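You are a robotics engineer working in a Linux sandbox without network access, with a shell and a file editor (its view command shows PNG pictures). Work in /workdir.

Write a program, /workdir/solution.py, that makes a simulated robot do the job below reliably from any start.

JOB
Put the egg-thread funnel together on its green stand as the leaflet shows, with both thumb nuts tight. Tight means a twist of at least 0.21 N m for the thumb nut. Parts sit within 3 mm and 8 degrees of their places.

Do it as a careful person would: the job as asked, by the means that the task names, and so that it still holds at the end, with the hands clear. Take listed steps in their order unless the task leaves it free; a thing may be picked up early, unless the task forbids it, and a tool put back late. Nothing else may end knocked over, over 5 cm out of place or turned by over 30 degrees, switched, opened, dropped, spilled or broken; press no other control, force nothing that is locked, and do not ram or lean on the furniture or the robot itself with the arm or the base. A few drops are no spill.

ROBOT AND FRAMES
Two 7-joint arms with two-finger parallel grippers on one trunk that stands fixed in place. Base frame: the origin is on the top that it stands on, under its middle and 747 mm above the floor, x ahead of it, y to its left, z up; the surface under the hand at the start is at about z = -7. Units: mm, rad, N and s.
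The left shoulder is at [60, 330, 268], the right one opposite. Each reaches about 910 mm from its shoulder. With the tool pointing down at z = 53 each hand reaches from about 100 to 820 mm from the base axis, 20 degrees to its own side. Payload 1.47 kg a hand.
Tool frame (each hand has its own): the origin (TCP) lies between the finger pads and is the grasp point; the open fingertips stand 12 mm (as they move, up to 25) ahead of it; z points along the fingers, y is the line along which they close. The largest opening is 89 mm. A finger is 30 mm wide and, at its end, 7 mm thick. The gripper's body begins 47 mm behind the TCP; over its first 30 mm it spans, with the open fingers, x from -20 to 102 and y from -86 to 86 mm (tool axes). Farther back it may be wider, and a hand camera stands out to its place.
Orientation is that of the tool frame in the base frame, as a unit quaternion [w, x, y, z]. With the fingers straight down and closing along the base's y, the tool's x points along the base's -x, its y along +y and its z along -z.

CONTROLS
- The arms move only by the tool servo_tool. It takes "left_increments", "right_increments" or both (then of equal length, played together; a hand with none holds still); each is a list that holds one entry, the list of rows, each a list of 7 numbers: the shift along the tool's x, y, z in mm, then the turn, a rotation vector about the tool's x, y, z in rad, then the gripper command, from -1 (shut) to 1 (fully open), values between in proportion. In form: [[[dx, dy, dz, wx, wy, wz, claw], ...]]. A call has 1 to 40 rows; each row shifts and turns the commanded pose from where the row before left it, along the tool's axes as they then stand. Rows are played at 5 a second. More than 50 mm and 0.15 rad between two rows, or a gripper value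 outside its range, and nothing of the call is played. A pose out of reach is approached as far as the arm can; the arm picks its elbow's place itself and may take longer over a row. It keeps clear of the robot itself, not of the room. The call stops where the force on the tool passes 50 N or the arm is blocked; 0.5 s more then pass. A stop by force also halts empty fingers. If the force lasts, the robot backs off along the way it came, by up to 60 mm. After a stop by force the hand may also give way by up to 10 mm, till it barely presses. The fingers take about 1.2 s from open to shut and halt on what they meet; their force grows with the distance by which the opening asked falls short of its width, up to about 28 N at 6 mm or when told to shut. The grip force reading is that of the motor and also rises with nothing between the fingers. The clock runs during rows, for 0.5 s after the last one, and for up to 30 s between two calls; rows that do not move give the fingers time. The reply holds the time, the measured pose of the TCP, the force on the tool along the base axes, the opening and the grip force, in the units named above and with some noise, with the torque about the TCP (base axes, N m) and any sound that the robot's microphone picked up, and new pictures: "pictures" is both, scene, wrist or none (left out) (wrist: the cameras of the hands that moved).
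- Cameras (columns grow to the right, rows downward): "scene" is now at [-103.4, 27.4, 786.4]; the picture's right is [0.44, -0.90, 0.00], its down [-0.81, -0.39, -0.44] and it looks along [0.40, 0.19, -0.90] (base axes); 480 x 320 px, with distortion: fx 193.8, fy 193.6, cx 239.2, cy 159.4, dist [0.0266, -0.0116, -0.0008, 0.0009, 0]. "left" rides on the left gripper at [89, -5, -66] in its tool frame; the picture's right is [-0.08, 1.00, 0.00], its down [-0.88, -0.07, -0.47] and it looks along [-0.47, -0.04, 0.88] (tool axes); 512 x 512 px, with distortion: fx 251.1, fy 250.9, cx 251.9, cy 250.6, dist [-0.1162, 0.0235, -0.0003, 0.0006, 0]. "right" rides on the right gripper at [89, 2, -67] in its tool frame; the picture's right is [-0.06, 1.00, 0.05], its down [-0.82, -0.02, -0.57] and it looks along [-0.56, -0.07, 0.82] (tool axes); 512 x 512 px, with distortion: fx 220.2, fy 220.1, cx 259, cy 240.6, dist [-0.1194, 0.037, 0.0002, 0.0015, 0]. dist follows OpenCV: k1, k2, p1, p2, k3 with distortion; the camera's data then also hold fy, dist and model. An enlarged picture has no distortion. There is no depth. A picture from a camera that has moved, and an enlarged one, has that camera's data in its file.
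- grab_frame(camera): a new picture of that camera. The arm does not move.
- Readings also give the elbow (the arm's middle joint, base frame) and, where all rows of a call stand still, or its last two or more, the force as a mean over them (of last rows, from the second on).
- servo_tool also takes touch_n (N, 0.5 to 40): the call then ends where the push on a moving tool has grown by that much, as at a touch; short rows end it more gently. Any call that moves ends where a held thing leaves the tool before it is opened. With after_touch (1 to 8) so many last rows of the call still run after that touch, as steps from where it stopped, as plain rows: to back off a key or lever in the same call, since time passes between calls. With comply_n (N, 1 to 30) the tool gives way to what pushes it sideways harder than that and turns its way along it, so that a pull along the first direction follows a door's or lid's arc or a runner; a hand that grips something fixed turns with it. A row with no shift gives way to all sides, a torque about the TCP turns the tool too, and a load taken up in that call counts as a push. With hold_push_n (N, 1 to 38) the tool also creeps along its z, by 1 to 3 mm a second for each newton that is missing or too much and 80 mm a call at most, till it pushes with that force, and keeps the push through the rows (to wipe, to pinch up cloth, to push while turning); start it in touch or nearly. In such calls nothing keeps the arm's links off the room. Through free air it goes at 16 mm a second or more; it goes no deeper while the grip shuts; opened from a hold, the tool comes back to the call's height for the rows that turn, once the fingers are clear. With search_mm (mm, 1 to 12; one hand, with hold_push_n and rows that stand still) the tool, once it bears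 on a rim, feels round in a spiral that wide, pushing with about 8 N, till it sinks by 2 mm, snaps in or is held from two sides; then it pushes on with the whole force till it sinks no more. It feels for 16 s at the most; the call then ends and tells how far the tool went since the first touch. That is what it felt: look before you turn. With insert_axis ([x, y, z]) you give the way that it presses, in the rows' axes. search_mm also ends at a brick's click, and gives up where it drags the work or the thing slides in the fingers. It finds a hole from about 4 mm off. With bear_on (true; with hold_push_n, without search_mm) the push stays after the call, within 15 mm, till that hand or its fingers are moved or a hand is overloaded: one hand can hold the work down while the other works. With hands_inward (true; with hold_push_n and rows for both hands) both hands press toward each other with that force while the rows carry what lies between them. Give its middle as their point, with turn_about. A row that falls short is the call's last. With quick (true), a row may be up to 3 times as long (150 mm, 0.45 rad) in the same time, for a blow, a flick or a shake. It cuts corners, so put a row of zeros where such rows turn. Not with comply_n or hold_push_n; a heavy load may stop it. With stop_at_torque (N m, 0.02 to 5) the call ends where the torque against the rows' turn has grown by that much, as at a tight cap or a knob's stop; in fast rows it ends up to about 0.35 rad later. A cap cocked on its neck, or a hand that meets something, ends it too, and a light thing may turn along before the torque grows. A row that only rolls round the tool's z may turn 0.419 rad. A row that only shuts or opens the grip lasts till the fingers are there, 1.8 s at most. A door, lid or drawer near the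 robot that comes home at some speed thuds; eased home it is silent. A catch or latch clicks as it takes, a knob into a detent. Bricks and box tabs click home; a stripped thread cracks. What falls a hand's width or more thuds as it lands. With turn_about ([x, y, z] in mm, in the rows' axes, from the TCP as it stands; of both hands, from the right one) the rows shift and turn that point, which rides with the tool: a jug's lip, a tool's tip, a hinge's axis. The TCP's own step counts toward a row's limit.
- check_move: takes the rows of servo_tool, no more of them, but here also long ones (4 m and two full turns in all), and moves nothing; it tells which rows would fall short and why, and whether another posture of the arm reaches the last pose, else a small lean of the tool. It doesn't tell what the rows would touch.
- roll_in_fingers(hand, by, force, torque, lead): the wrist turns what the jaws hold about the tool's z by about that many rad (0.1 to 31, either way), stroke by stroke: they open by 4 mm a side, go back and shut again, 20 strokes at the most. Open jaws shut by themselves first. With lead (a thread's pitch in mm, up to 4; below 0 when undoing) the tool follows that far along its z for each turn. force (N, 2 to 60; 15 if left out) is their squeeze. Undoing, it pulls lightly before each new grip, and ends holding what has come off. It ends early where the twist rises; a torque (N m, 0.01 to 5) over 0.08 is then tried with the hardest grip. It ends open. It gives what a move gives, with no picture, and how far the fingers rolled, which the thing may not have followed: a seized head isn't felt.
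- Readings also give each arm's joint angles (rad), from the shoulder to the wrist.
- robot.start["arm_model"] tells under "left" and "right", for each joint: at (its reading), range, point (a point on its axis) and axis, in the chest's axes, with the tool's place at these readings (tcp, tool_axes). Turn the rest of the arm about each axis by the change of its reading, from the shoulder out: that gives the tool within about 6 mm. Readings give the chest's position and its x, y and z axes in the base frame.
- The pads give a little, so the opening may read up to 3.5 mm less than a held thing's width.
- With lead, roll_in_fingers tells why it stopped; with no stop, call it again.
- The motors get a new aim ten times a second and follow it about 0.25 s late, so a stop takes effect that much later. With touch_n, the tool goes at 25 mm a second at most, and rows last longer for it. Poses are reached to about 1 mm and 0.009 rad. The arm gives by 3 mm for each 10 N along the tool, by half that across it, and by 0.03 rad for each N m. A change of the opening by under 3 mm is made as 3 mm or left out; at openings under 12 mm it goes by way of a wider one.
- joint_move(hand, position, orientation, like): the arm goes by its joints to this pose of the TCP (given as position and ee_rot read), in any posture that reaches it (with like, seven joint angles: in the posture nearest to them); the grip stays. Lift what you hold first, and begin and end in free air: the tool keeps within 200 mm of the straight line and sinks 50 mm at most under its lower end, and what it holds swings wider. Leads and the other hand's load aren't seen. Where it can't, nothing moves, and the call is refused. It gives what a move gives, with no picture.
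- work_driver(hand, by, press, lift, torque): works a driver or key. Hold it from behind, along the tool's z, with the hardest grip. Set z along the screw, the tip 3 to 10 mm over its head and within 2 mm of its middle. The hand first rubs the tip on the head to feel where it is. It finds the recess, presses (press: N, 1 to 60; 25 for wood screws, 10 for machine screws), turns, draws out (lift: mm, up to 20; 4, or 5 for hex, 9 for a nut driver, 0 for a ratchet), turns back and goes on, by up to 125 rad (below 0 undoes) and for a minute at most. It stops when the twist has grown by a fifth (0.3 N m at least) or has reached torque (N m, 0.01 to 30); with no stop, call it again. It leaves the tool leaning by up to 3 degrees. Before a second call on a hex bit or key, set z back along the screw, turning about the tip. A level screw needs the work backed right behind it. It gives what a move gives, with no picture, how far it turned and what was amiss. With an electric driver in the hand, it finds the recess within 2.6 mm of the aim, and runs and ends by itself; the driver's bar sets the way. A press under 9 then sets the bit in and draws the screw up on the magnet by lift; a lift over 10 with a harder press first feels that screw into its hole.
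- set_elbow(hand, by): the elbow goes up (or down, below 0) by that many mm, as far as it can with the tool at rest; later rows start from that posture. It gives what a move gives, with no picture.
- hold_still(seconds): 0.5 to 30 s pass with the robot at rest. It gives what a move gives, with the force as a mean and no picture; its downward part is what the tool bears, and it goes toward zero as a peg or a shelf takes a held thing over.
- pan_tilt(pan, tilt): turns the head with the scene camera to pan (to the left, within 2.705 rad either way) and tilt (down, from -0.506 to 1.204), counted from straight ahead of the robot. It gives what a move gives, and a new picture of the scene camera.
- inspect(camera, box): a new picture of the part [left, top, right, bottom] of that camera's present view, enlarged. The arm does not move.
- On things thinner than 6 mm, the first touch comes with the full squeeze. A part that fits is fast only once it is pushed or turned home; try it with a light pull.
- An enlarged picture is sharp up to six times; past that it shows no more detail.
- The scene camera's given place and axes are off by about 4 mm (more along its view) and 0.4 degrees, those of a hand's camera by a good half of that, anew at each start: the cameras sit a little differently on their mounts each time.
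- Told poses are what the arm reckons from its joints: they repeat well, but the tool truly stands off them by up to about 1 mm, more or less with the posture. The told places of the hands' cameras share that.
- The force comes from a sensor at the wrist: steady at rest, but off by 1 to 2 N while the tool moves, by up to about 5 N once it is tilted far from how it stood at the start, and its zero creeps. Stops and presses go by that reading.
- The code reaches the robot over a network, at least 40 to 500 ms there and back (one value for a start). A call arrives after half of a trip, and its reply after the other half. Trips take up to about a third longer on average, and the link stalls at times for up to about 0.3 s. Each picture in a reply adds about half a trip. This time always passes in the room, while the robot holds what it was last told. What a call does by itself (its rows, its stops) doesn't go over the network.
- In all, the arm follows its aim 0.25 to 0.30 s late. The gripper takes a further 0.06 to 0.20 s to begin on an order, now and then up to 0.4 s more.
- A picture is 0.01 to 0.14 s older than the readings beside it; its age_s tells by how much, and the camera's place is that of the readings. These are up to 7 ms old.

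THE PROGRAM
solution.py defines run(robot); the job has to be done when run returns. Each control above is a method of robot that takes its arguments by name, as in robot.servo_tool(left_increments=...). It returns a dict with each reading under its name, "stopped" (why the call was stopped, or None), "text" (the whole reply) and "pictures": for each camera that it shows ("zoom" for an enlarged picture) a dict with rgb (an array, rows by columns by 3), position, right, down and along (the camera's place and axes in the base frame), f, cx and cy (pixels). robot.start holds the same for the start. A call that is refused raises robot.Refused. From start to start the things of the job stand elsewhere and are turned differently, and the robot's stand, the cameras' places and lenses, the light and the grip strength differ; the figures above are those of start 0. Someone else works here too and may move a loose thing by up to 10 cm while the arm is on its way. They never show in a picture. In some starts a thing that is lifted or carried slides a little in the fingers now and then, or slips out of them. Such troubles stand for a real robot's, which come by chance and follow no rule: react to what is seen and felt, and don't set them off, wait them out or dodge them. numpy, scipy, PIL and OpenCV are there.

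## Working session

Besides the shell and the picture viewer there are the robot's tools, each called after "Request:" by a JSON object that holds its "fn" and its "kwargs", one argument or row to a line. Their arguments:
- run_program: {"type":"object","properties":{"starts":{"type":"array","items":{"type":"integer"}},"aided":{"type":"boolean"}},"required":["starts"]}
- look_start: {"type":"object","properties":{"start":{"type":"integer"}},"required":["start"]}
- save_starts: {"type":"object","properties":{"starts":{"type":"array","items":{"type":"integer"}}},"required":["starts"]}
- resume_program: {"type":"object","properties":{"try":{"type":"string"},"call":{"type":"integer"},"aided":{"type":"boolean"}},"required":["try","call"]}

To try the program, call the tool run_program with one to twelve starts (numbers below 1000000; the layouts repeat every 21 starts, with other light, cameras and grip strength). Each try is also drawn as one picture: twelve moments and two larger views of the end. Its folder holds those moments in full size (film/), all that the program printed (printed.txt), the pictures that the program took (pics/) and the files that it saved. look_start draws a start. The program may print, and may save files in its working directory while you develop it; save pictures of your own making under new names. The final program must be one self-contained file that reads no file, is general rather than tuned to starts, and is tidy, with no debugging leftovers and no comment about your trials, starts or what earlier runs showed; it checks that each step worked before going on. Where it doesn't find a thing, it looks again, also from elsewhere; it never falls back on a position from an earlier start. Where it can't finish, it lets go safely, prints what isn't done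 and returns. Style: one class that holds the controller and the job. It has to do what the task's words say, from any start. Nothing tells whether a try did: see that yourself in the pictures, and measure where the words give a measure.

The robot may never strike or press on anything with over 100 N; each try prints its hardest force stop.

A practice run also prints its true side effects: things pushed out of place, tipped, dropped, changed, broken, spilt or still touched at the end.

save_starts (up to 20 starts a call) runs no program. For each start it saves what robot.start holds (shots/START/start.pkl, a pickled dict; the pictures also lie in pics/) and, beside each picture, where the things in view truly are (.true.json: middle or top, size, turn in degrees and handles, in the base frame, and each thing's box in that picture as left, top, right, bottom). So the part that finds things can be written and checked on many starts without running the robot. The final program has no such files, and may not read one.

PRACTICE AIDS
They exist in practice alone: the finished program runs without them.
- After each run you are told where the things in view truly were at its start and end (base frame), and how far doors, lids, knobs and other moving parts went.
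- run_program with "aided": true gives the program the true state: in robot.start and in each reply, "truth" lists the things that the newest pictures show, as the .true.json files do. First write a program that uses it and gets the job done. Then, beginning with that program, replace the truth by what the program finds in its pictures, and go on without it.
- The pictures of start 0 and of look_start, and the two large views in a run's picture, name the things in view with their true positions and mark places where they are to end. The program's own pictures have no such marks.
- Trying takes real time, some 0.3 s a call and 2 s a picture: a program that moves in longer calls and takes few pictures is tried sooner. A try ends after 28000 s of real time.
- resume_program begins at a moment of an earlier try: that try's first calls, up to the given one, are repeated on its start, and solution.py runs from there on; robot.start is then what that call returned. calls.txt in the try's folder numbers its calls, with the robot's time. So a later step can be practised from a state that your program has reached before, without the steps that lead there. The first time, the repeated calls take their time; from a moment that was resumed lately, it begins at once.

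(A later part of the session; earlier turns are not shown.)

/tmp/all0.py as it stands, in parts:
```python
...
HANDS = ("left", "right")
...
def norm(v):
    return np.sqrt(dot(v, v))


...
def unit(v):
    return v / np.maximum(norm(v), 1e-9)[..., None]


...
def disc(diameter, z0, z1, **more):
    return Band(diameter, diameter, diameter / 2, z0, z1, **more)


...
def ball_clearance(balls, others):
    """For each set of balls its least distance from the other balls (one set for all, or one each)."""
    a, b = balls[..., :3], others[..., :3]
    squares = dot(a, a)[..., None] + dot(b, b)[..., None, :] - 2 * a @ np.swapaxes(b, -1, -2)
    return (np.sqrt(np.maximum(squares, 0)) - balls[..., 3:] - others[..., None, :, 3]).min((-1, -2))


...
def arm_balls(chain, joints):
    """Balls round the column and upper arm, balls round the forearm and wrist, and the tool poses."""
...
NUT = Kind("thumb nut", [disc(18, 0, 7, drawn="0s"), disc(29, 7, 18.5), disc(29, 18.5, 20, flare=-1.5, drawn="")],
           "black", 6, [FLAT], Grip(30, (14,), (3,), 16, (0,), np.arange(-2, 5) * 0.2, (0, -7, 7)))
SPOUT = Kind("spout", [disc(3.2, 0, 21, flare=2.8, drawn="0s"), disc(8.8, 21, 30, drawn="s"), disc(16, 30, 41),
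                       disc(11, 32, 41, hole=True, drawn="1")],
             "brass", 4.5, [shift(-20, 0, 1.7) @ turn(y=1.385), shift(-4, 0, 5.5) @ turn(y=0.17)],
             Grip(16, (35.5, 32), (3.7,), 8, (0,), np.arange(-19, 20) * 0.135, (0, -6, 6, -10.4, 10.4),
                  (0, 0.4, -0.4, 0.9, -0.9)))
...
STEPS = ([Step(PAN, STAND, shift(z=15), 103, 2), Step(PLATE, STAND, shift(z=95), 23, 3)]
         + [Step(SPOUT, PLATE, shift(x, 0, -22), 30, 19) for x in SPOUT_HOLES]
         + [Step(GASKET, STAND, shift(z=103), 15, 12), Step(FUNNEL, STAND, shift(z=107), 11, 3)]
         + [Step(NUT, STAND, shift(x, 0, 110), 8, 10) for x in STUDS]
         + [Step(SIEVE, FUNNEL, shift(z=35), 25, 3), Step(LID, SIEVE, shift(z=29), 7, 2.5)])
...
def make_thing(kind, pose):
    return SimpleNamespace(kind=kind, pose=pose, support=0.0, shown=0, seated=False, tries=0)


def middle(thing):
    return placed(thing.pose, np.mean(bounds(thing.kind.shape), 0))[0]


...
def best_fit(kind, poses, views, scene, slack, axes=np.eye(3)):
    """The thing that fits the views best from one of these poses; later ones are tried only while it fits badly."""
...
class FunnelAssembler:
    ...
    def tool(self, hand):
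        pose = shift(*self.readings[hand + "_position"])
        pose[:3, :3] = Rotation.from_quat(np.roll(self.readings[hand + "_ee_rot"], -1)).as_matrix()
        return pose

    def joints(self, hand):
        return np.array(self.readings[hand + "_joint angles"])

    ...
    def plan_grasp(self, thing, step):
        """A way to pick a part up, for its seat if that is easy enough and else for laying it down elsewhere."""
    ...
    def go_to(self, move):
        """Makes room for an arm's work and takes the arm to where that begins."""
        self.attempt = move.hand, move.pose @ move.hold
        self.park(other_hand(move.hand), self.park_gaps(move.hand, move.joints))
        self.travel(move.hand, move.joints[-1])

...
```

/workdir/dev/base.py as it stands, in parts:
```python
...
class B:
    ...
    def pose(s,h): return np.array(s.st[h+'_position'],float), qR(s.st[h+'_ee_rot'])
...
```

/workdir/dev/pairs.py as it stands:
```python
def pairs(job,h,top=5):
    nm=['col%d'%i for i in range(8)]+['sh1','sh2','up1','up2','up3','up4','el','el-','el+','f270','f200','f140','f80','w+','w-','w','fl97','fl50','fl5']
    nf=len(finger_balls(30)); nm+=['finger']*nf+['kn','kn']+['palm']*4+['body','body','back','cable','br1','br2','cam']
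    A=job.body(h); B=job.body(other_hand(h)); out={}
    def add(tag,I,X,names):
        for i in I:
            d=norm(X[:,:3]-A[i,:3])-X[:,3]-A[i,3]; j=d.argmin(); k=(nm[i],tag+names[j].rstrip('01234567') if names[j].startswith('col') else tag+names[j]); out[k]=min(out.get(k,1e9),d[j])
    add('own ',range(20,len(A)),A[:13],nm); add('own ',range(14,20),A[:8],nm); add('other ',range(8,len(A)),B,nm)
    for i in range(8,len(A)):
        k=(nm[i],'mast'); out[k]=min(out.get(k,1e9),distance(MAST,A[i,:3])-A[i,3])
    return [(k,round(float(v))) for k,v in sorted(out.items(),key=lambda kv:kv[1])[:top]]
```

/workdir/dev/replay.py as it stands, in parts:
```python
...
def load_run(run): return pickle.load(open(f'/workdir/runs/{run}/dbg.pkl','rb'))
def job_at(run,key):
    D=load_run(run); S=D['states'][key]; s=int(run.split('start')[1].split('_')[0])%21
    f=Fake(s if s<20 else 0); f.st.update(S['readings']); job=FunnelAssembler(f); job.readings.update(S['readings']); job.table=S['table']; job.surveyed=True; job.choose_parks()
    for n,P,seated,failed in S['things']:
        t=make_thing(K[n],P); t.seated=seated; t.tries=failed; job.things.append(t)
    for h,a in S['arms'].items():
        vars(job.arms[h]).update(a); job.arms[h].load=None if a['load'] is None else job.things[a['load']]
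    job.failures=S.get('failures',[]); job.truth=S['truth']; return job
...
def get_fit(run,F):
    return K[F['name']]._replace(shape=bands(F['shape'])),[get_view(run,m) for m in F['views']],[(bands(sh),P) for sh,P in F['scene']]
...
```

View /tmp/a.png

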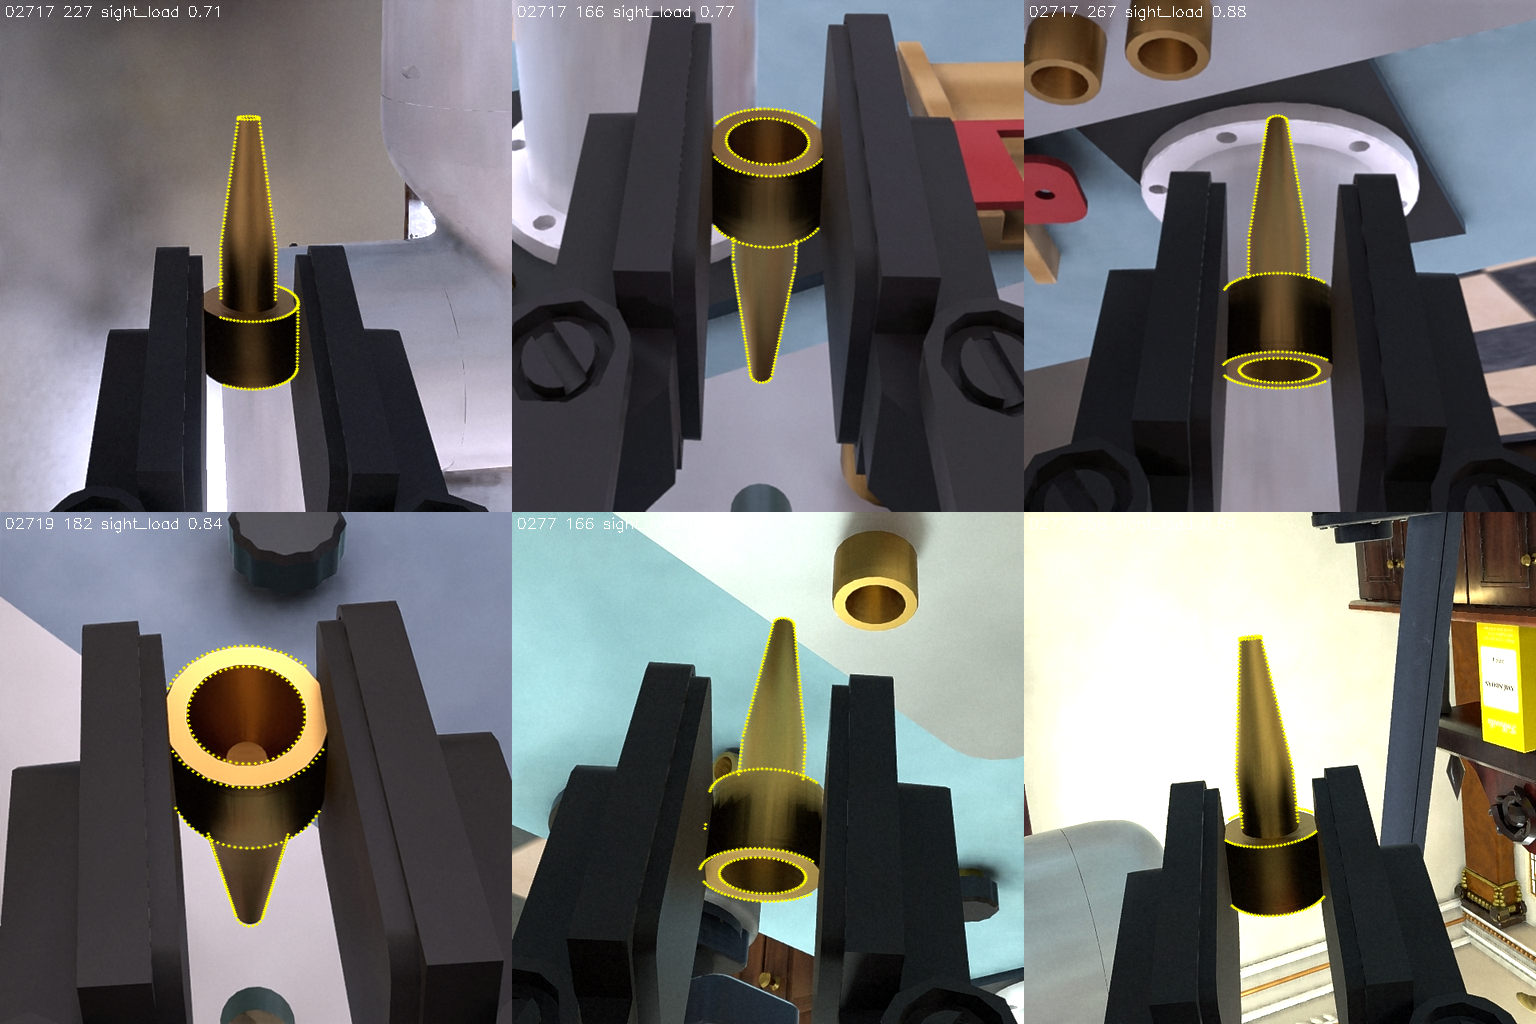

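```bash
cd /workdir && export OMP_NUM_THREADS=1 OPENBLAS_NUM_THREADS=1 && cat > dev/dims2.py <<'E'
exec(open('/workdir/dev/replay.py').read())
NAME={'funnel':'copper funnel','spout':'brass spout','sieve':'yolk sieve','lid':'funnel lid','stand':'funnel stand'}
def cases(name,whos,runs):
    out=[]
    for run in runs:
        for F in load_run(run)['fits']:
            if F['name']==name and F['who'] in whos and F['support']>0.45 and len(F['views'])==1:
                k,vs,sc=get_fit(run,F); m=middle(make_thing(k,F['after']))
                tr=[t for t in vs[0].truth if t['name']==NAME.get(name,name)]
                if not tr: continue
                c=np.array(min(tr,key=lambda t:norm(m-t['centre']))['centre'],float); vs[0].rgb=None
                if norm(c-m)<8: out.append((run,F,vs,sc,c))
    return out
def evaluate(kind,C):
    R=[]
    for run,F,vs,sc,c in C:
        t=best_fit(kind,[F['before']],vs,sc,F['slack'],*F['rest']); e=middle(t)-c; los=unit(c-vs[0].eye[:3,3])
        R.append((t.support,e@los,norm(e-los*(e@los))))
    return np.array(R)
E
cat > /tmp/a.py <<'E'
exec(open('/workdir/dev/dims2.py').read())
runs=['027_start7','027_start17','027_start19']
C=cases('spout',('sight_load',),runs); C2=cases('spout',('check_seat',),runs)
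def mk(tip=3.2,cone=21,shank=8.8,h0=30,head=16,hole=11,top=41,z0=0):
    return SPOUT._replace(shape=[disc(tip,z0,cone,flare=(shank-tip)/2,drawn="0s"),disc(shank,cone,h0,drawn="s"),disc(head,h0,top),disc(hole,32,top,hole=True,drawn="1")])
for kw in ({},dict(hole=10.6),dict(hole=10.4),dict(hole=10.6,head=15.8),dict(hole=10.4,head=15.8),dict(hole=10.4,head=15.8,h0=29.7),dict(hole=10.4,head=15.8,h0=30.3),dict(hole=10.4,head=15.8,shank=9),dict(hole=10.4,head=15.8,shank=8.6),dict(hole=10.4,head=15.8,tip=3.0),dict(hole=10.4,head=15.8,tip=3.4),dict(hole=10.4,head=15.8,cone=22),dict(hole=10.4,head=15.8,cone=20)):
    R=evaluate(mk(**kw),C); R2=evaluate(mk(**kw),C2); print(kw,'sup %.3f'%R[:,0].mean(),'depth %.2f+-%.2f'%(R[:,1].mean(),R[:,1].std()),'seat %.3f %.2f+-%.2f'%(R2[:,0].mean(),R2[:,1].mean(),R2[:,1].std()), R[:,1].round(1) if len(kw)<3 else '')
E
python /tmp/a.py
```

```text
{} sup 0.807 depth 0.88+-1.54 seat 0.735 1.42+-1.93 [ 0.2  1.5  0.8 -0.  -1.4 -1.   1.9  3.3  2.7 -0.2 -0.5  1.   4.4  1.   0.9 -0.5]
{'hole': 10.6} sup 0.783 depth 0.70+-1.43 seat 0.672 1.11+-1.68 [ 0.2  1.1  0.4 -0.  -1.4 -1.   1.3  3.3  2.7 -0.4 -0.5  1.   3.8  0.7  0.6 -0.5]
{'hole': 10.4} sup 0.768 depth 0.72+-1.49 seat 0.650 1.14+-1.72 [ 0.2  1.1  0.4 -0.  -1.4 -1.   1.2  3.3  2.7 -0.4 -0.5  1.   4.2  0.7  0.6 -0.5]
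{'hole': 10.6, 'head': 15.8} sup 0.799 depth 0.48+-1.34 seat 0.732 0.78+-1.47 [ 0.1  0.8  0.1 -0.1 -1.6 -1.   0.8  3.1  2.6 -0.6 -0.5  0.8  3.   0.4  0.3 -0.6]
{'hole': 10.4, 'head': 15.8} sup 0.783 depth 0.49+-1.38 seat 0.709 0.79+-1.47 [ 0.1  0.8  0.1 -0.1 -1.6 -1.   0.7  3.1  2.6 -0.6 -0.5  0.8  3.3  0.4  0.3 -0.6]
{'hole': 10.4, 'head': 15.8, 'h0': 29.7} sup 0.761 depth 0.38+-1.60 seat 0.691 0.98+-1.41 
{'hole': 10.4, 'head': 15.8, 'h0': 30.3} sup 0.784 depth 0.44+-1.22 seat 0.685 0.53+-1.58 
{'hole': 10.4, 'head': 15.8, 'shank': 9} sup 0.782 depth 0.76+-1.35 seat 0.709 0.79+-1.47 
{'hole': 10.4, 'head': 15.8, 'shank': 8.6} sup 0.766 depth 0.24+-1.35 seat 0.708 0.78+-1.48 
{'hole': 10.4, 'head': 15.8, 'tip': 3.0} sup 0.780 depth 0.24+-1.35 seat 0.704 0.71+-1.53 
{'hole': 10.4, 'head': 15.8, 'tip': 3.4} sup 0.778 depth 0.74+-1.37 seat 0.707 0.85+-1.44 
{'hole': 10.4, 'head': 15.8, 'cone': 22} sup 0.768 depth 0.26+-1.36 seat 0.707 0.78+-1.48 
{'hole': 10.4, 'head': 15.8, 'cone': 20} sup 0.785 depth 0.74+-1.38 seat 0.709 0.80+-1.47 
```

```bash
cd /workdir && export OMP_NUM_THREADS=1 OPENBLAS_NUM_THREADS=1 && grep -n "^2[0-4][0-9] " runs/027_start17/log.txt | cut -c1-150; cat > /tmp/a.py <<'E'
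exec(open('/workdir/dev/dims2.py').read())
C=cases('spout',('sight_load',),['027_start17','027_start7'])
for run,F,vs,sc,c in C:
    v=vs[0]; t=min((t for t in v.truth if t['name']=='brass spout'),key=lambda t:norm(c-t['centre']))
    T=F['rest'][0]; print(run,F['n'],t.get('size'),v.focal,v.middle,'eye->c in tool',(c-v.eye[:3,3])@T,'fit',(middle(make_thing(SPOUT,F['after']))-v.eye[:3,3])@T,'prior',(middle(make_thing(SPOUT,F['before']))-v.eye[:3,3])@T)
D=load_run('027_start17'); S=list(D['states'].values())[-1]; print([a['mount_error'][:3,3] for a in S['arms'].values()])
D=load_run('027_start19'); S=list(D['states'].values())[-1]; print([a['mount_error'][:3,3] for a in S['arms'].values()])
D=load_run('027_start7'); S=list(D['states'].values())[-1]; print([a['mount_error'][:3,3] for a in S['arms'].values()])
E
python /tmp/a.py
```

```text
64:208   fit sight spout sup 0.51 moved [-0.3 -2.  -0.1] [-0.   0.  -0.6] err [ 1.4 -2.8 -0.8] tilt 79.4/79
65:210   fit sight spout sup 0.53 moved [-0.3 -0.8 -0.3] [-0.   0.   0.3] err [ 1.1 -3.6 -1. ] tilt 79.4/79
66:215 do_step spout t 435
67:215 seat spout p-70 ^10 t 435
68:226   fit sight_host spout plate sup 0.66 moved [-0.7  1.7 -1.1] [0.  0.  0.4] err [ 0.4  1.  -1.3] tilt 0.0/0
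69:227   fit sight_load spout sup 0.71 moved [-0.9  3.6  1.1] [-0.6  1.  -0.3] err [-1.7  3.6 -0.5] tilt 1.2/1
70:227   ERROR the spout has slid in the fingers
71:227 do_step spout t 454
72:227 seat spout p-69 ^12 t 454
73:235   fit sight_host spout plate sup 0.67 moved [-0.5  0.4 -0.1] [-0.   0.  -0.7] err [-0.1  1.4 -1.4] tilt 0.0/0
74:236   fit sight_load spout sup 0.77 moved [-0.6  0.1 -0.8] [-0.3  0.4 -0.1] err [-2.4  2.8 -0.7] tilt 0.5/0
75:238   lower left 7.7 False [-1.3, -1.5, -1.6] [0.15, 0.22, -0.17]
76:238 let_go w 15.1 f 25.7 z 91.5 t 469
77:241   fit sight_host spout plate sup 0.71 moved [-0.8  0.4  0.1] [-0.   0.   0.4] err [-0.9  1.8 -1.3] tilt 0.0/0
78:242   fit check_seat spout sup 0.71 moved [-1.5  0.2 -0.2] [-0.4 -0.6 -0. ] err [-2.3  2.9 -2. ] tilt 0.8/0
79:242 do_step spout t 473
80:242 pick spout [ 220.1 -175.8   -0.6] left p56 c5.7 w32 t 473
027_start17 136 [16.0, 16.0, 41.0] [724.4 724.4] [215.7 212.5] eye->c in tool [-69.12   2.51  94.4 ] fit [-67.99   2.56  94.03] prior [-68.73   1.76  94.23]
027_start17 166 [16.0, 16.0, 41.0] [925.8 925.8] [208.2 -49.5] eye->c in tool [-106.94    1.65   85.25] fit [-109.07    2.3    85.54] prior [-108.22    2.25   84.38]
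027_start17 227 [16.0, 16.0, 41.0] [747.1 747.1] [166.8 109.4] eye->c in tool [-77.58   6.39  89.92] fit [-78.39   5.13  93.63] prior [-76.18   6.89  90.97]
027_start17 236 [16.0, 16.0, 41.0] [769.1 769.1] [177.5 104.2] eye->c in tool [-77.9    6.95  90.28] fit [-78.38   5.39  93.6 ] prior [-78.91   5.28  92.8 ]
027_start17 267 [16.0, 16.0, 41.0] [889.3 889.3] [210.8 112.9] eye->c in tool [-88.92   1.97 101.97] fit [-88.18   2.72 102.4 ] prior [-88.08   2.11 102.06]
027_start17 309 [16.0, 16.0, 41.0] [724.4 724.4] [215.7 208. ] eye->c in tool [-69.42   2.23  93.75] fit [-69.28   2.75  93.25] prior [-69.22   2.55  93.66]
027_start7 136 [16.0, 16.0, 41.0] [768. 768.] [223.7 125.4] eye->c in tool [-77.86  -1.39  93.99] fit [-77.53  -1.75  94.48] prior [-78.37  -1.64  94.46]
027_start7 166 [16.0, 16.0, 41.0] [977.4 977.4] [350.9  98.7] eye->c in tool [-93.48  -5.79 101.35] fit [-93.88  -5.43 102.98] prior [-93.64  -5.74 102.69]
027_start7 201 [16.0, 16.0, 41.0] [945.9 945.9] [210.6  45.2] eye->c in tool [-91.36  -2.68 102.57] fit [-91.99  -2.37 103.07] prior [-91.64  -1.78 102.62]
027_start7 258 [16.0, 16.0, 41.0] [745.9 745.9] [227.8 158.9] eye->c in tool [-70.87  -1.61  92.81] fit [-70.9   -1.95  92.75] prior [-71.53  -1.81  93.25]
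027_start7 306 [16.0, 16.0, 41.0] [750.6 750.6] [229.2 153.5] eye->c in tool [-70.43  -2.04  91.84] fit [-69.05  -1.91  91.11] prior [-70.25  -2.04  91.35]
[array([ 0.77,  0.12, -2.03]), array([-1.58, -0.61,  2.9 ])]
[array([ 0.83, -1.12,  1.31]), array([0.97, 2.39, 3.36])]
[array([ 1.36, -1.09, -0.68]), array([0.6 , 0.49, 2.86])]
```

```bash
cd /workdir && export OMP_NUM_THREADS=1 OPENBLAS_NUM_THREADS=1 && cat > dev/errs.py <<'E'
exec(open('/workdir/dev/dims2.py').read())
for run in sys.argv[1:]:
    run=os.path.basename(run); D=load_run(run); out={}
    for F in D['fits']:
        if F['who'] in('sight','sight_load','sight_host') and F['support']>0.4 and F['views'][-1]['truth']:
            k=K[F['name']]; m=middle(make_thing(k,F['after'])); v=F['views'][-1]
            tr=[t for t in v['truth'] if t['name']==NAME.get(k.name,k.name)]
            if tr: out.setdefault((v['camera'][0],F['who'][5:]),[]).append(min((m-t['centre'] for t in tr),key=norm)@v['eye'][:3,:3])
    S=list(D['states'].values())[-1]
    print(run,' '.join('%s%s(%d)%s'%(k[0],k[1],len(e),np.mean(e,0).round(1)) for k,e in sorted(out.items())))
E
python dev/errs.py runs/025* runs/027*; grep -c . runs/027_start17/calls.txt; awk '{print $4}' runs/027_start17/calls.txt | head -52 | tr '\n' ' '; ls runs/027_start17/pics | grep png | head -22 | tr '\n' ' '
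```

```text
025_start0 l(18)[ 0.7  1.1 -0.2] l_host(12)[ 0.6  0.6 -0.5] l_load(7)[ 1.   0.6 -0.2] r(6)[ 0.8  2.4 -1. ] r_host(6)[ 0.7  2.2 -0.9] r_load(4)[0.8 2.8 0.4]
025_start17 l(23)[1.1 1.3 0.2] l_host(10)[ 1.  -0.1 -0.7] l_load(6)[0.9 0.5 0.2] r(2)[-2.9 -0.7  0.8] r_host(2)[-1.8  0.1 -0.3] r_load(1)[-1.5  0.4  1.4]
025_start19 l(16)[-0.5  0.5 -0. ] l_host(13)[-0.6  0.2 -0.6] l_load(7)[-0.3  0.8  0.4] r(5)[-0.2 -0.3 -0.2] r_host(2)[-0.9  0.4 -0.2] r_load(1)[-1.1  1.1  1.1]
025_start7 l(12)[ 0.6  0.5 -0.2] l_host(10)[ 0.1  0.2 -0.4] l_load(5)[ 0.5  0.8 -0.4] r(3)[0.5 0.3 0.4]
027_start17 l(33)[ 0.5 -0.1 -0.2] l_host(23)[-0.2 -0.2 -0.5] l_load(12)[ 0.3 -0.4 -0.9] r(4)[-2.  -2.6 -0.6] r_host(4)[-1.3 -1.   0.6] r_load(3)[-1.3 -1.4  2.6]
027_start19 l(27)[0.2 0.5 0.3] l_host(20)[ 0.2  0.7 -0.1] l_load(10)[0.2 1.  0.3] r(8)[ 0.9 -0.4 -0.2] r_host(6)[-0.3  0.4 -0.4] r_load(3)[-0.2  0.7 -0.3]
027_start7 l(26)[ 0.  -0.1 -0.3] l_host(23)[-0.  -0.2 -0.3] l_load(15)[-0.1 -0.3 -1.1] r(3)[ 0.4 -0.3 -0. ] r_host(2)[ 0.4 -1.  -0.3] r_load(1)[ 0.3 -0.6  1.6]
584
servo_tool servo_tool servo_tool servo_tool pan_tilt pan_tilt joint_move joint_move joint_move joint_move joint_move joint_move grab_frame joint_move grab_frame joint_move grab_frame joint_move joint_move grab_frame joint_move joint_move grab_frame joint_move joint_move grab_frame joint_move grab_frame joint_move joint_move grab_frame joint_move grab_frame joint_move grab_frame joint_move joint_move joint_move grab_frame joint_move grab_frame joint_move grab_frame joint_move joint_move grab_frame joint_move joint_move servo_tool servo_tool servo_tool servo_tool 000_left.png 000_right.png 000_scene.png 006_scene.png 007_scene.png 016_left.png 018_left.png 021_left.png 025_left.png 029_left.png 033_left.png 035_left.png 039_left.png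 042_left.png 044_left.png 050_right.png 052_right.png 055_right.png 059_right.png 076_left.png 078_left.png 088_left.png 
```

```bash
cd /workdir && export OMP_NUM_THREADS=1 OPENBLAS_NUM_THREADS=1 && cat > /tmp/a.py <<'E'
exec(open('/workdir/dev/dims2.py').read())
runs=['027_start7','027_start17','027_start19']
Cs=[cases('thumb nut',(w,),runs) for w in('sight_load','check_seat')]; Cs.append(cases('thumb nut',('sight',),runs)[::3])
def mk(d=29,z0=7,z1=18.5,top=26,dr='',dk='01s'):
    return NUT._replace(shape=[disc(18,0,z0,drawn="0s"),disc(d,z0,z1,drawn=dk),disc(d,z1,20,flare=(top-d)/2,drawn=dr)])
for kw in ({},dict(d=29.3),dict(d=29.5),dict(d=29.3,dr='1'),dict(d=29.3,dr='1',z1=17.5),dict(d=29.3,dr='1',z1=17.5,top=25.5),dict(d=29.3,dr='1',z1=17.5,top=25),dict(d=29.3,dr='1',z1=18,top=25.5),dict(d=29.3,dr='1',z1=18,top=25.5,z0=6),dict(d=29.3,dr='1',z1=18,top=25,z0=6),dict(d=29.3,dr='1',z1=18,top=25.5,z0=5),dict(d=29,dr='1',z1=18,top=25.5,z0=6),dict(d=29.3,dr='1',z1=18,top=25.5,z0=8)):
    Rs=[evaluate(mk(**kw),C) for C in Cs]; print(kw,' | '.join('%.3f %.1f+-%.1f'%(R[:,0].mean(),R[:,1].mean(),R[:,1].std()) for R in Rs), Rs[0][:,1].round(1)[-7:])
E
python /tmp/a.py
```

```text
{} 0.651 -2.3+-0.7 | 0.579 -3.3+-0.6 | 0.545 -0.8+-0.4 [-2.4 -2.2 -1.5 -2.7 -3.  -3.8 -1.2]
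{'d': 29.3} 0.651 -1.5+-0.8 | 0.589 -2.2+-0.6 | 0.565 -0.6+-0.4 [-1.6 -1.4 -1.  -1.8 -2.1 -3.7 -0.5]
{'d': 29.5} 0.650 -1.0+-0.9 | 0.592 -1.4+-0.6 | 0.576 -0.5+-0.4 [-1.  -0.8 -0.7 -1.2 -1.6 -3.4 -0.1]
{'d': 29.3, 'dr': '1'} 0.638 -1.6+-0.8 | 0.555 -2.5+-0.5 | 0.511 -0.6+-0.4 [-1.9 -1.6  0.5 -2.3 -2.5 -2.4 -0.9]
{'d': 29.3, 'dr': '1', 'z1': 17.5} 0.659 -2.3+-1.0 | 0.557 -3.0+-0.5 | 0.500 -0.5+-0.4 [-2.5 -2.3  0.2 -3.5 -3.5 -2.5 -1.5]
{'d': 29.3, 'dr': '1', 'z1': 17.5, 'top': 25.5} 0.661 -2.7+-1.0 | 0.569 -3.4+-0.2 | 0.492 -0.8+-0.4 [-2.9 -3.1 -0.2 -3.7 -4.  -3.  -2. ]
{'d': 29.3, 'dr': '1', 'z1': 17.5, 'top': 25} 0.639 -3.4+-0.9 | 0.574 -4.3+-0.2 | 0.457 -0.9+-0.4 [-3.8 -3.8 -1.  -4.2 -4.5 -3.4 -2.9]
{'d': 29.3, 'dr': '1', 'z1': 18, 'top': 25.5} 0.669 -2.5+-0.9 | 0.580 -3.3+-0.3 | 0.502 -0.8+-0.4 [-3.  -2.7 -0.1 -3.3 -3.5 -2.8 -1.9]
{'d': 29.3, 'dr': '1', 'z1': 18, 'top': 25.5, 'z0': 6} 0.659 -1.1+-1.1 | 0.566 -2.7+-0.4 | 0.505 -0.6+-0.3 [-1.7 -1.5  1.7 -2.  -2.  -1.4  0.1]
{'d': 29.3, 'dr': '1', 'z1': 18, 'top': 25, 'z0': 6} 0.626 -1.4+-1.1 | 0.560 -3.5+-0.3 | 0.464 -0.7+-0.4 [-2.1 -2.1  1.4 -2.4 -2.4 -1.7 -0.1]
{'d': 29.3, 'dr': '1', 'z1': 18, 'top': 25.5, 'z0': 5} 0.614 -0.5+-1.1 | 0.544 -2.3+-0.4 | 0.489 -0.5+-0.3 [-1.2 -1.   2.5 -1.2 -1.1 -0.9  0.7]
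{'d': 29, 'dr': '1', 'z1': 18, 'top': 25.5, 'z0': 6} 0.658 -1.8+-1.1 | 0.552 -3.5+-0.4 | 0.490 -0.8+-0.4 [-2.5 -2.3  1.2 -2.7 -2.7 -2.  -0.7]
{'d': 29.3, 'dr': '1', 'z1': 18, 'top': 25.5, 'z0': 8} 0.637 -4.1+-1.0 | 0.580 -4.0+-0.2 | 0.473 -0.9+-0.4 [-4.6 -4.2 -1.5 -4.7 -5.1 -4.8 -3. ]
```

```bash
cd /workdir && export OMP_NUM_THREADS=1 OPENBLAS_NUM_THREADS=1 && sed -i "s/^for kw in .*/for kw in (dict(d=29.7),dict(d=29.7,z0=6.6),dict(d=29.7,dr='1',top=26.3,z1=18,z0=6.5),dict(d=29.7,dr='1',top=26.6,z1=18,z0=6.5),dict(d=29.6,dr='1',top=26.3,z1=18,z0=6),dict(d=29.7,dr='1',top=26.5,z1=18.3,z0=6.7),dict(d=29.8,dr='1',top=26.6,z1=18,z0=7)):/" /tmp/a.py && python /tmp/a.py
```

```text
{'d': 29.7} 0.646 -0.5+-1.0 | 0.595 -0.6+-0.5 | 0.581 -0.3+-0.4 [-0.5 -0.3 -0.4 -0.6 -1.2 -3.3  0.4]
{'d': 29.7, 'z0': 6.6} 0.649 0.1+-1.2 | 0.583 -0.5+-0.5 | 0.571 -0.3+-0.4 [ 0.1  0.2 -0.2  0.  -0.5 -3.   1.8]
{'d': 29.7, 'dr': '1', 'top': 26.3, 'z1': 18, 'z0': 6.5} 0.660 -0.0+-0.9 | 0.553 -0.9+-0.6 | 0.534 -0.2+-0.4 [-0.7 -0.4  2.2 -0.8 -1.1 -0.3  1. ]
{'d': 29.7, 'dr': '1', 'top': 26.6, 'z1': 18, 'z0': 6.5} 0.646 0.2+-0.8 | 0.532 -0.8+-0.8 | 0.516 -0.1+-0.5 [-0.3 -0.1  2.2 -0.7 -0.9 -0.5  1.1]
{'d': 29.6, 'dr': '1', 'top': 26.3, 'z1': 18, 'z0': 6} 0.652 0.5+-1.1 | 0.539 -0.9+-0.6 | 0.527 -0.1+-0.4 [-0.3  0.   3.5 -0.4 -0.5 -0.   1.8]
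{'d': 29.7, 'dr': '1', 'top': 26.5, 'z1': 18.3, 'z0': 6.7} 0.643 -0.1+-0.8 | 0.545 -0.6+-0.8 | 0.518 -0.2+-0.4 [-0.7 -0.2  2.  -0.7 -1.1 -0.7  0.6]
{'d': 29.8, 'dr': '1', 'top': 26.6, 'z1': 18, 'z0': 7} 0.640 -0.6+-0.9 | 0.541 -0.6+-0.6 | 0.518 -0.1+-0.4 [-1.  -0.7  1.6 -1.2 -1.8 -1.5 -0.2]
```

```bash
cd /workdir && export OMP_NUM_THREADS=1 OPENBLAS_NUM_THREADS=1 && cat > /tmp/a.py <<'E'
exec(open('/workdir/dev/replay.py').read()); exec(open('/workdir/dev/pairs.py').read())
job=job_at('027_start19',(260,'error')); h='left'; print(job.tool(h)[:3,3],job.joints(h),job.joints('right'),pairs(job,h))
for key,p in (((253,'pick'),[237,-200,0]),((188,'pick'),[237,-200,0])):
    job=job_at('027_start19',key); t=min(job.things,key=lambda t:norm(middle(t)-p)); g=job.plan_grasp(t,STEPS[sum(t.seated for t in job.things)])
    mj=job.move_joints
    def spy(h,pose,q): mj(h,pose,q); print('  ',h,pose[:3,3].round(),q,pairs(job,h,3))
    job.move_joints=spy; job.go_to(g)
job=job_at('027_start19',(198,'error')); h='right'; print(job.tool(h)[:3,3],job.joints(h),pairs(job,h))
E
python /tmp/a.py
```

```text
[  5.9 621.8 586.8] [-2.45 -0.49  0.35  1.41 -2.91 -1.36  1.92] [-2.24 -0.1  -0.14  1.65 -0.01  1.59  0.02] [(('el', 'own col'), 198), (('el-', 'mast'), 198), (('el-', 'own col'), 208), (('el+', 'own col'), 208), (('up4', 'mast'), 238)]
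   right [275. 222. 235.] [1.2  0.76 0.   0.9  0.   1.77 0.02] [(('el+', 'mast'), 61), (('body', 'other up1'), 88), (('kn', 'other up1'), 88)]
   right [ 601. -163.  292.] [0.3  0.54 0.   1.08 0.   1.72 0.01] [(('sh2', 'mast'), 183), (('up1', 'mast'), 184), (('el', 'own col'), 198)]
   right [ 497. -629.  340.] [-0.6   0.33  0.    1.27  0.    1.68  0.01] [(('el', 'own col'), 198), (('el-', 'own col'), 208), (('el+', 'own col'), 208)]
   right [  94. -816.  377.] [-1.5   0.11  0.    1.46  0.    1.64  0.  ] [(('el', 'own col'), 198), (('el-', 'own col'), 208), (('el+', 'own col'), 208)]
   right [-264. -627.  403.] [-2.4  -0.1   0.    1.65  0.    1.59  0.  ] [(('el', 'own col'), 198), (('el-', 'own col'), 208), (('el+', 'own col'), 208)]
   left [-55. 363. 212.] [-2.62 -0.33  0.    2.56 -0.11  1.88  0.83] [(('finger', 'own col'), 39), (('kn', 'own col'), 90), (('palm', 'own col'), 92)]
   left [-39. 512. 237.] [-1.97 -0.27  0.    2.33 -0.08  1.8   0.57] [(('finger', 'own col'), 125), (('kn', 'own col'), 170), (('palm', 'own col'), 172)]
   left [122. 616. 278.] [-1.31 -0.21  0.    2.1  -0.05  1.73  0.31] [(('el', 'own col'), 198), (('el-', 'own col'), 208), (('el+', 'own col'), 208)]
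   left [350. 562. 334.] [-0.66 -0.16  0.    1.88 -0.03  1.66  0.05] [(('el', 'own col'), 198), (('el-', 'own col'), 208), (('el+', 'own col'), 208)]
   left [500. 330. 403.] [-0.   -0.1   0.    1.65  0.    1.59 -0.22] [(('sh2', 'mast'), 186), (('up1', 'mast'), 186), (('el', 'own col'), 198)]
   left [ 237. -219.  103.] [ 1.14  0.62  0.18  1.53 -0.16  1.17 -0.22] [(('el+', 'mast'), 77), (('fl97', 'other up2'), 79), (('fl50', 'other up1'), 90)]
   left [271. 460. 266.] [-1.13 -0.3   0.27  2.25  0.31  1.8  -1.35] [(('finger', 'own sh2'), 132), (('kn', 'own sh2'), 154), (('palm', 'own sh2'), 166)]
   left [ 54. 530. 420.] [-1.6  -0.85  0.    2.15  0.    1.84  0.  ] [(('el-', 'mast'), 73), (('el', 'mast'), 96), (('up4', 'mast'), 106)]
   right [ 218. -659.   57.] [-2.06  0.62  0.92  2.05 -0.28  1.32 -0.73] [(('el', 'own col'), 198), (('el-', 'own col'), 208), (('el+', 'own col'), 208)]
   right [ 445. -329.  261.] [-2.    1.35  1.92  2.44 -0.56  1.06 -1.47] [(('f80', 'own up1'), 119), (('w+', 'own up1'), 155), (('w', 'own up1'), 165)]
   right [ 237. -230.  101.] [-2.67  1.43  1.23  3.05 -0.75  1.15 -1.55] [(('w+', 'own sh2'), -22), (('f80', 'own up1'), -18), (('w', 'own sh2'), 4)]
[ 220.6 -272.5   84.6] [-2.64  1.32  1.28  2.94 -0.62  1.24 -1.54] [(('f80', 'own up1'), 4), (('w+', 'own sh2'), 7), (('w', 'own sh2'), 30), (('kn', 'own col'), 44), (('palm', 'own col'), 60)]
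```

```bash
cd /workdir && export OMP_NUM_THREADS=1 OPENBLAS_NUM_THREADS=1 && cat > /tmp/a.py <<'E'
exec(open('/workdir/dev/replay.py').read()); exec(open('/workdir/dev/pairs.py').read())
job=job_at('027_start19',(260,'error'))
Q=[('left',np.array(q)) for q in ([0.9,-1.3,-0.8,3.0,-0.8,1.4,-3.1],[0.1,-1,-0.1,3.0,-0.1,1.1,-0.3])]
for run in glob.glob('runs/02[57]*'):
    for S in load_run(os.path.basename(run))['states'].values():
        Q+=[(h,np.array(S['readings'][h+'_joint angles'])) for h in HANDS]
R=[]
for h,q in Q:
    inner,outer,_=arm_balls(job.arms[h].chain,q); R.append([ball_clearance(outer[:,k:k+1],inner[:,:13])[0] for k in range(3,10)]+list(q))
R=np.unique(np.round(R,1),axis=0); print(R[np.argsort(R[:,:7].min(1))[:10]])
E
python /tmp/a.py
```

```text
[[  3.6   7.3  60.2  30.1  83.5  77.1  83.   -2.6   1.3   1.3   2.9  -0.6   1.2  -1.5]
 [ 29.5  62.9  50.5  51.4 112.6  98.2  94.7  -0.2  -1.    0.7   3.    0.7   1.1   1.6]
 [ 52.7  73.8  74.4  73.7 139.7 128.7 127.3  -0.1  -0.8   0.4   3.    0.4   0.9  -1.6]
 [ 75.1 129.7  61.8  94.6 140.4 139.5 143.7   0.9  -0.4  -0.1   3.    1.1   0.9  -2.4]
 [ 63.8  81.4  88.7  82.1 142.5 125.4 117.6   0.1  -1.   -0.1   3.   -0.1   1.1  -0.3]
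 [ 64.   87.6  88.2  87.4 149.8 134.5 128.3  -0.1  -0.8   0.4   3.    0.4   1.   -1.6]
 [ 74.   64.1 126.2  93.4 131.9 119.4 116.8  -0.5  -1.4  -1.    3.   -1.    1.5   1.2]
 [ 70.   64.7 118.1  88.9 131.  114.7 108.3   0.9  -1.3  -0.8   3.   -0.8   1.4  -3.1]
 [ 65.2  86.7  89.2  87.7 154.5 143.7 141.9   1.   -0.7   0.4   3.    0.3   0.9   2.8]
 [ 65.4  86.9  89.5  88.  154.7 143.8 141.9   1.   -0.7   0.4   3.    0.3   0.9   2.8]]
```

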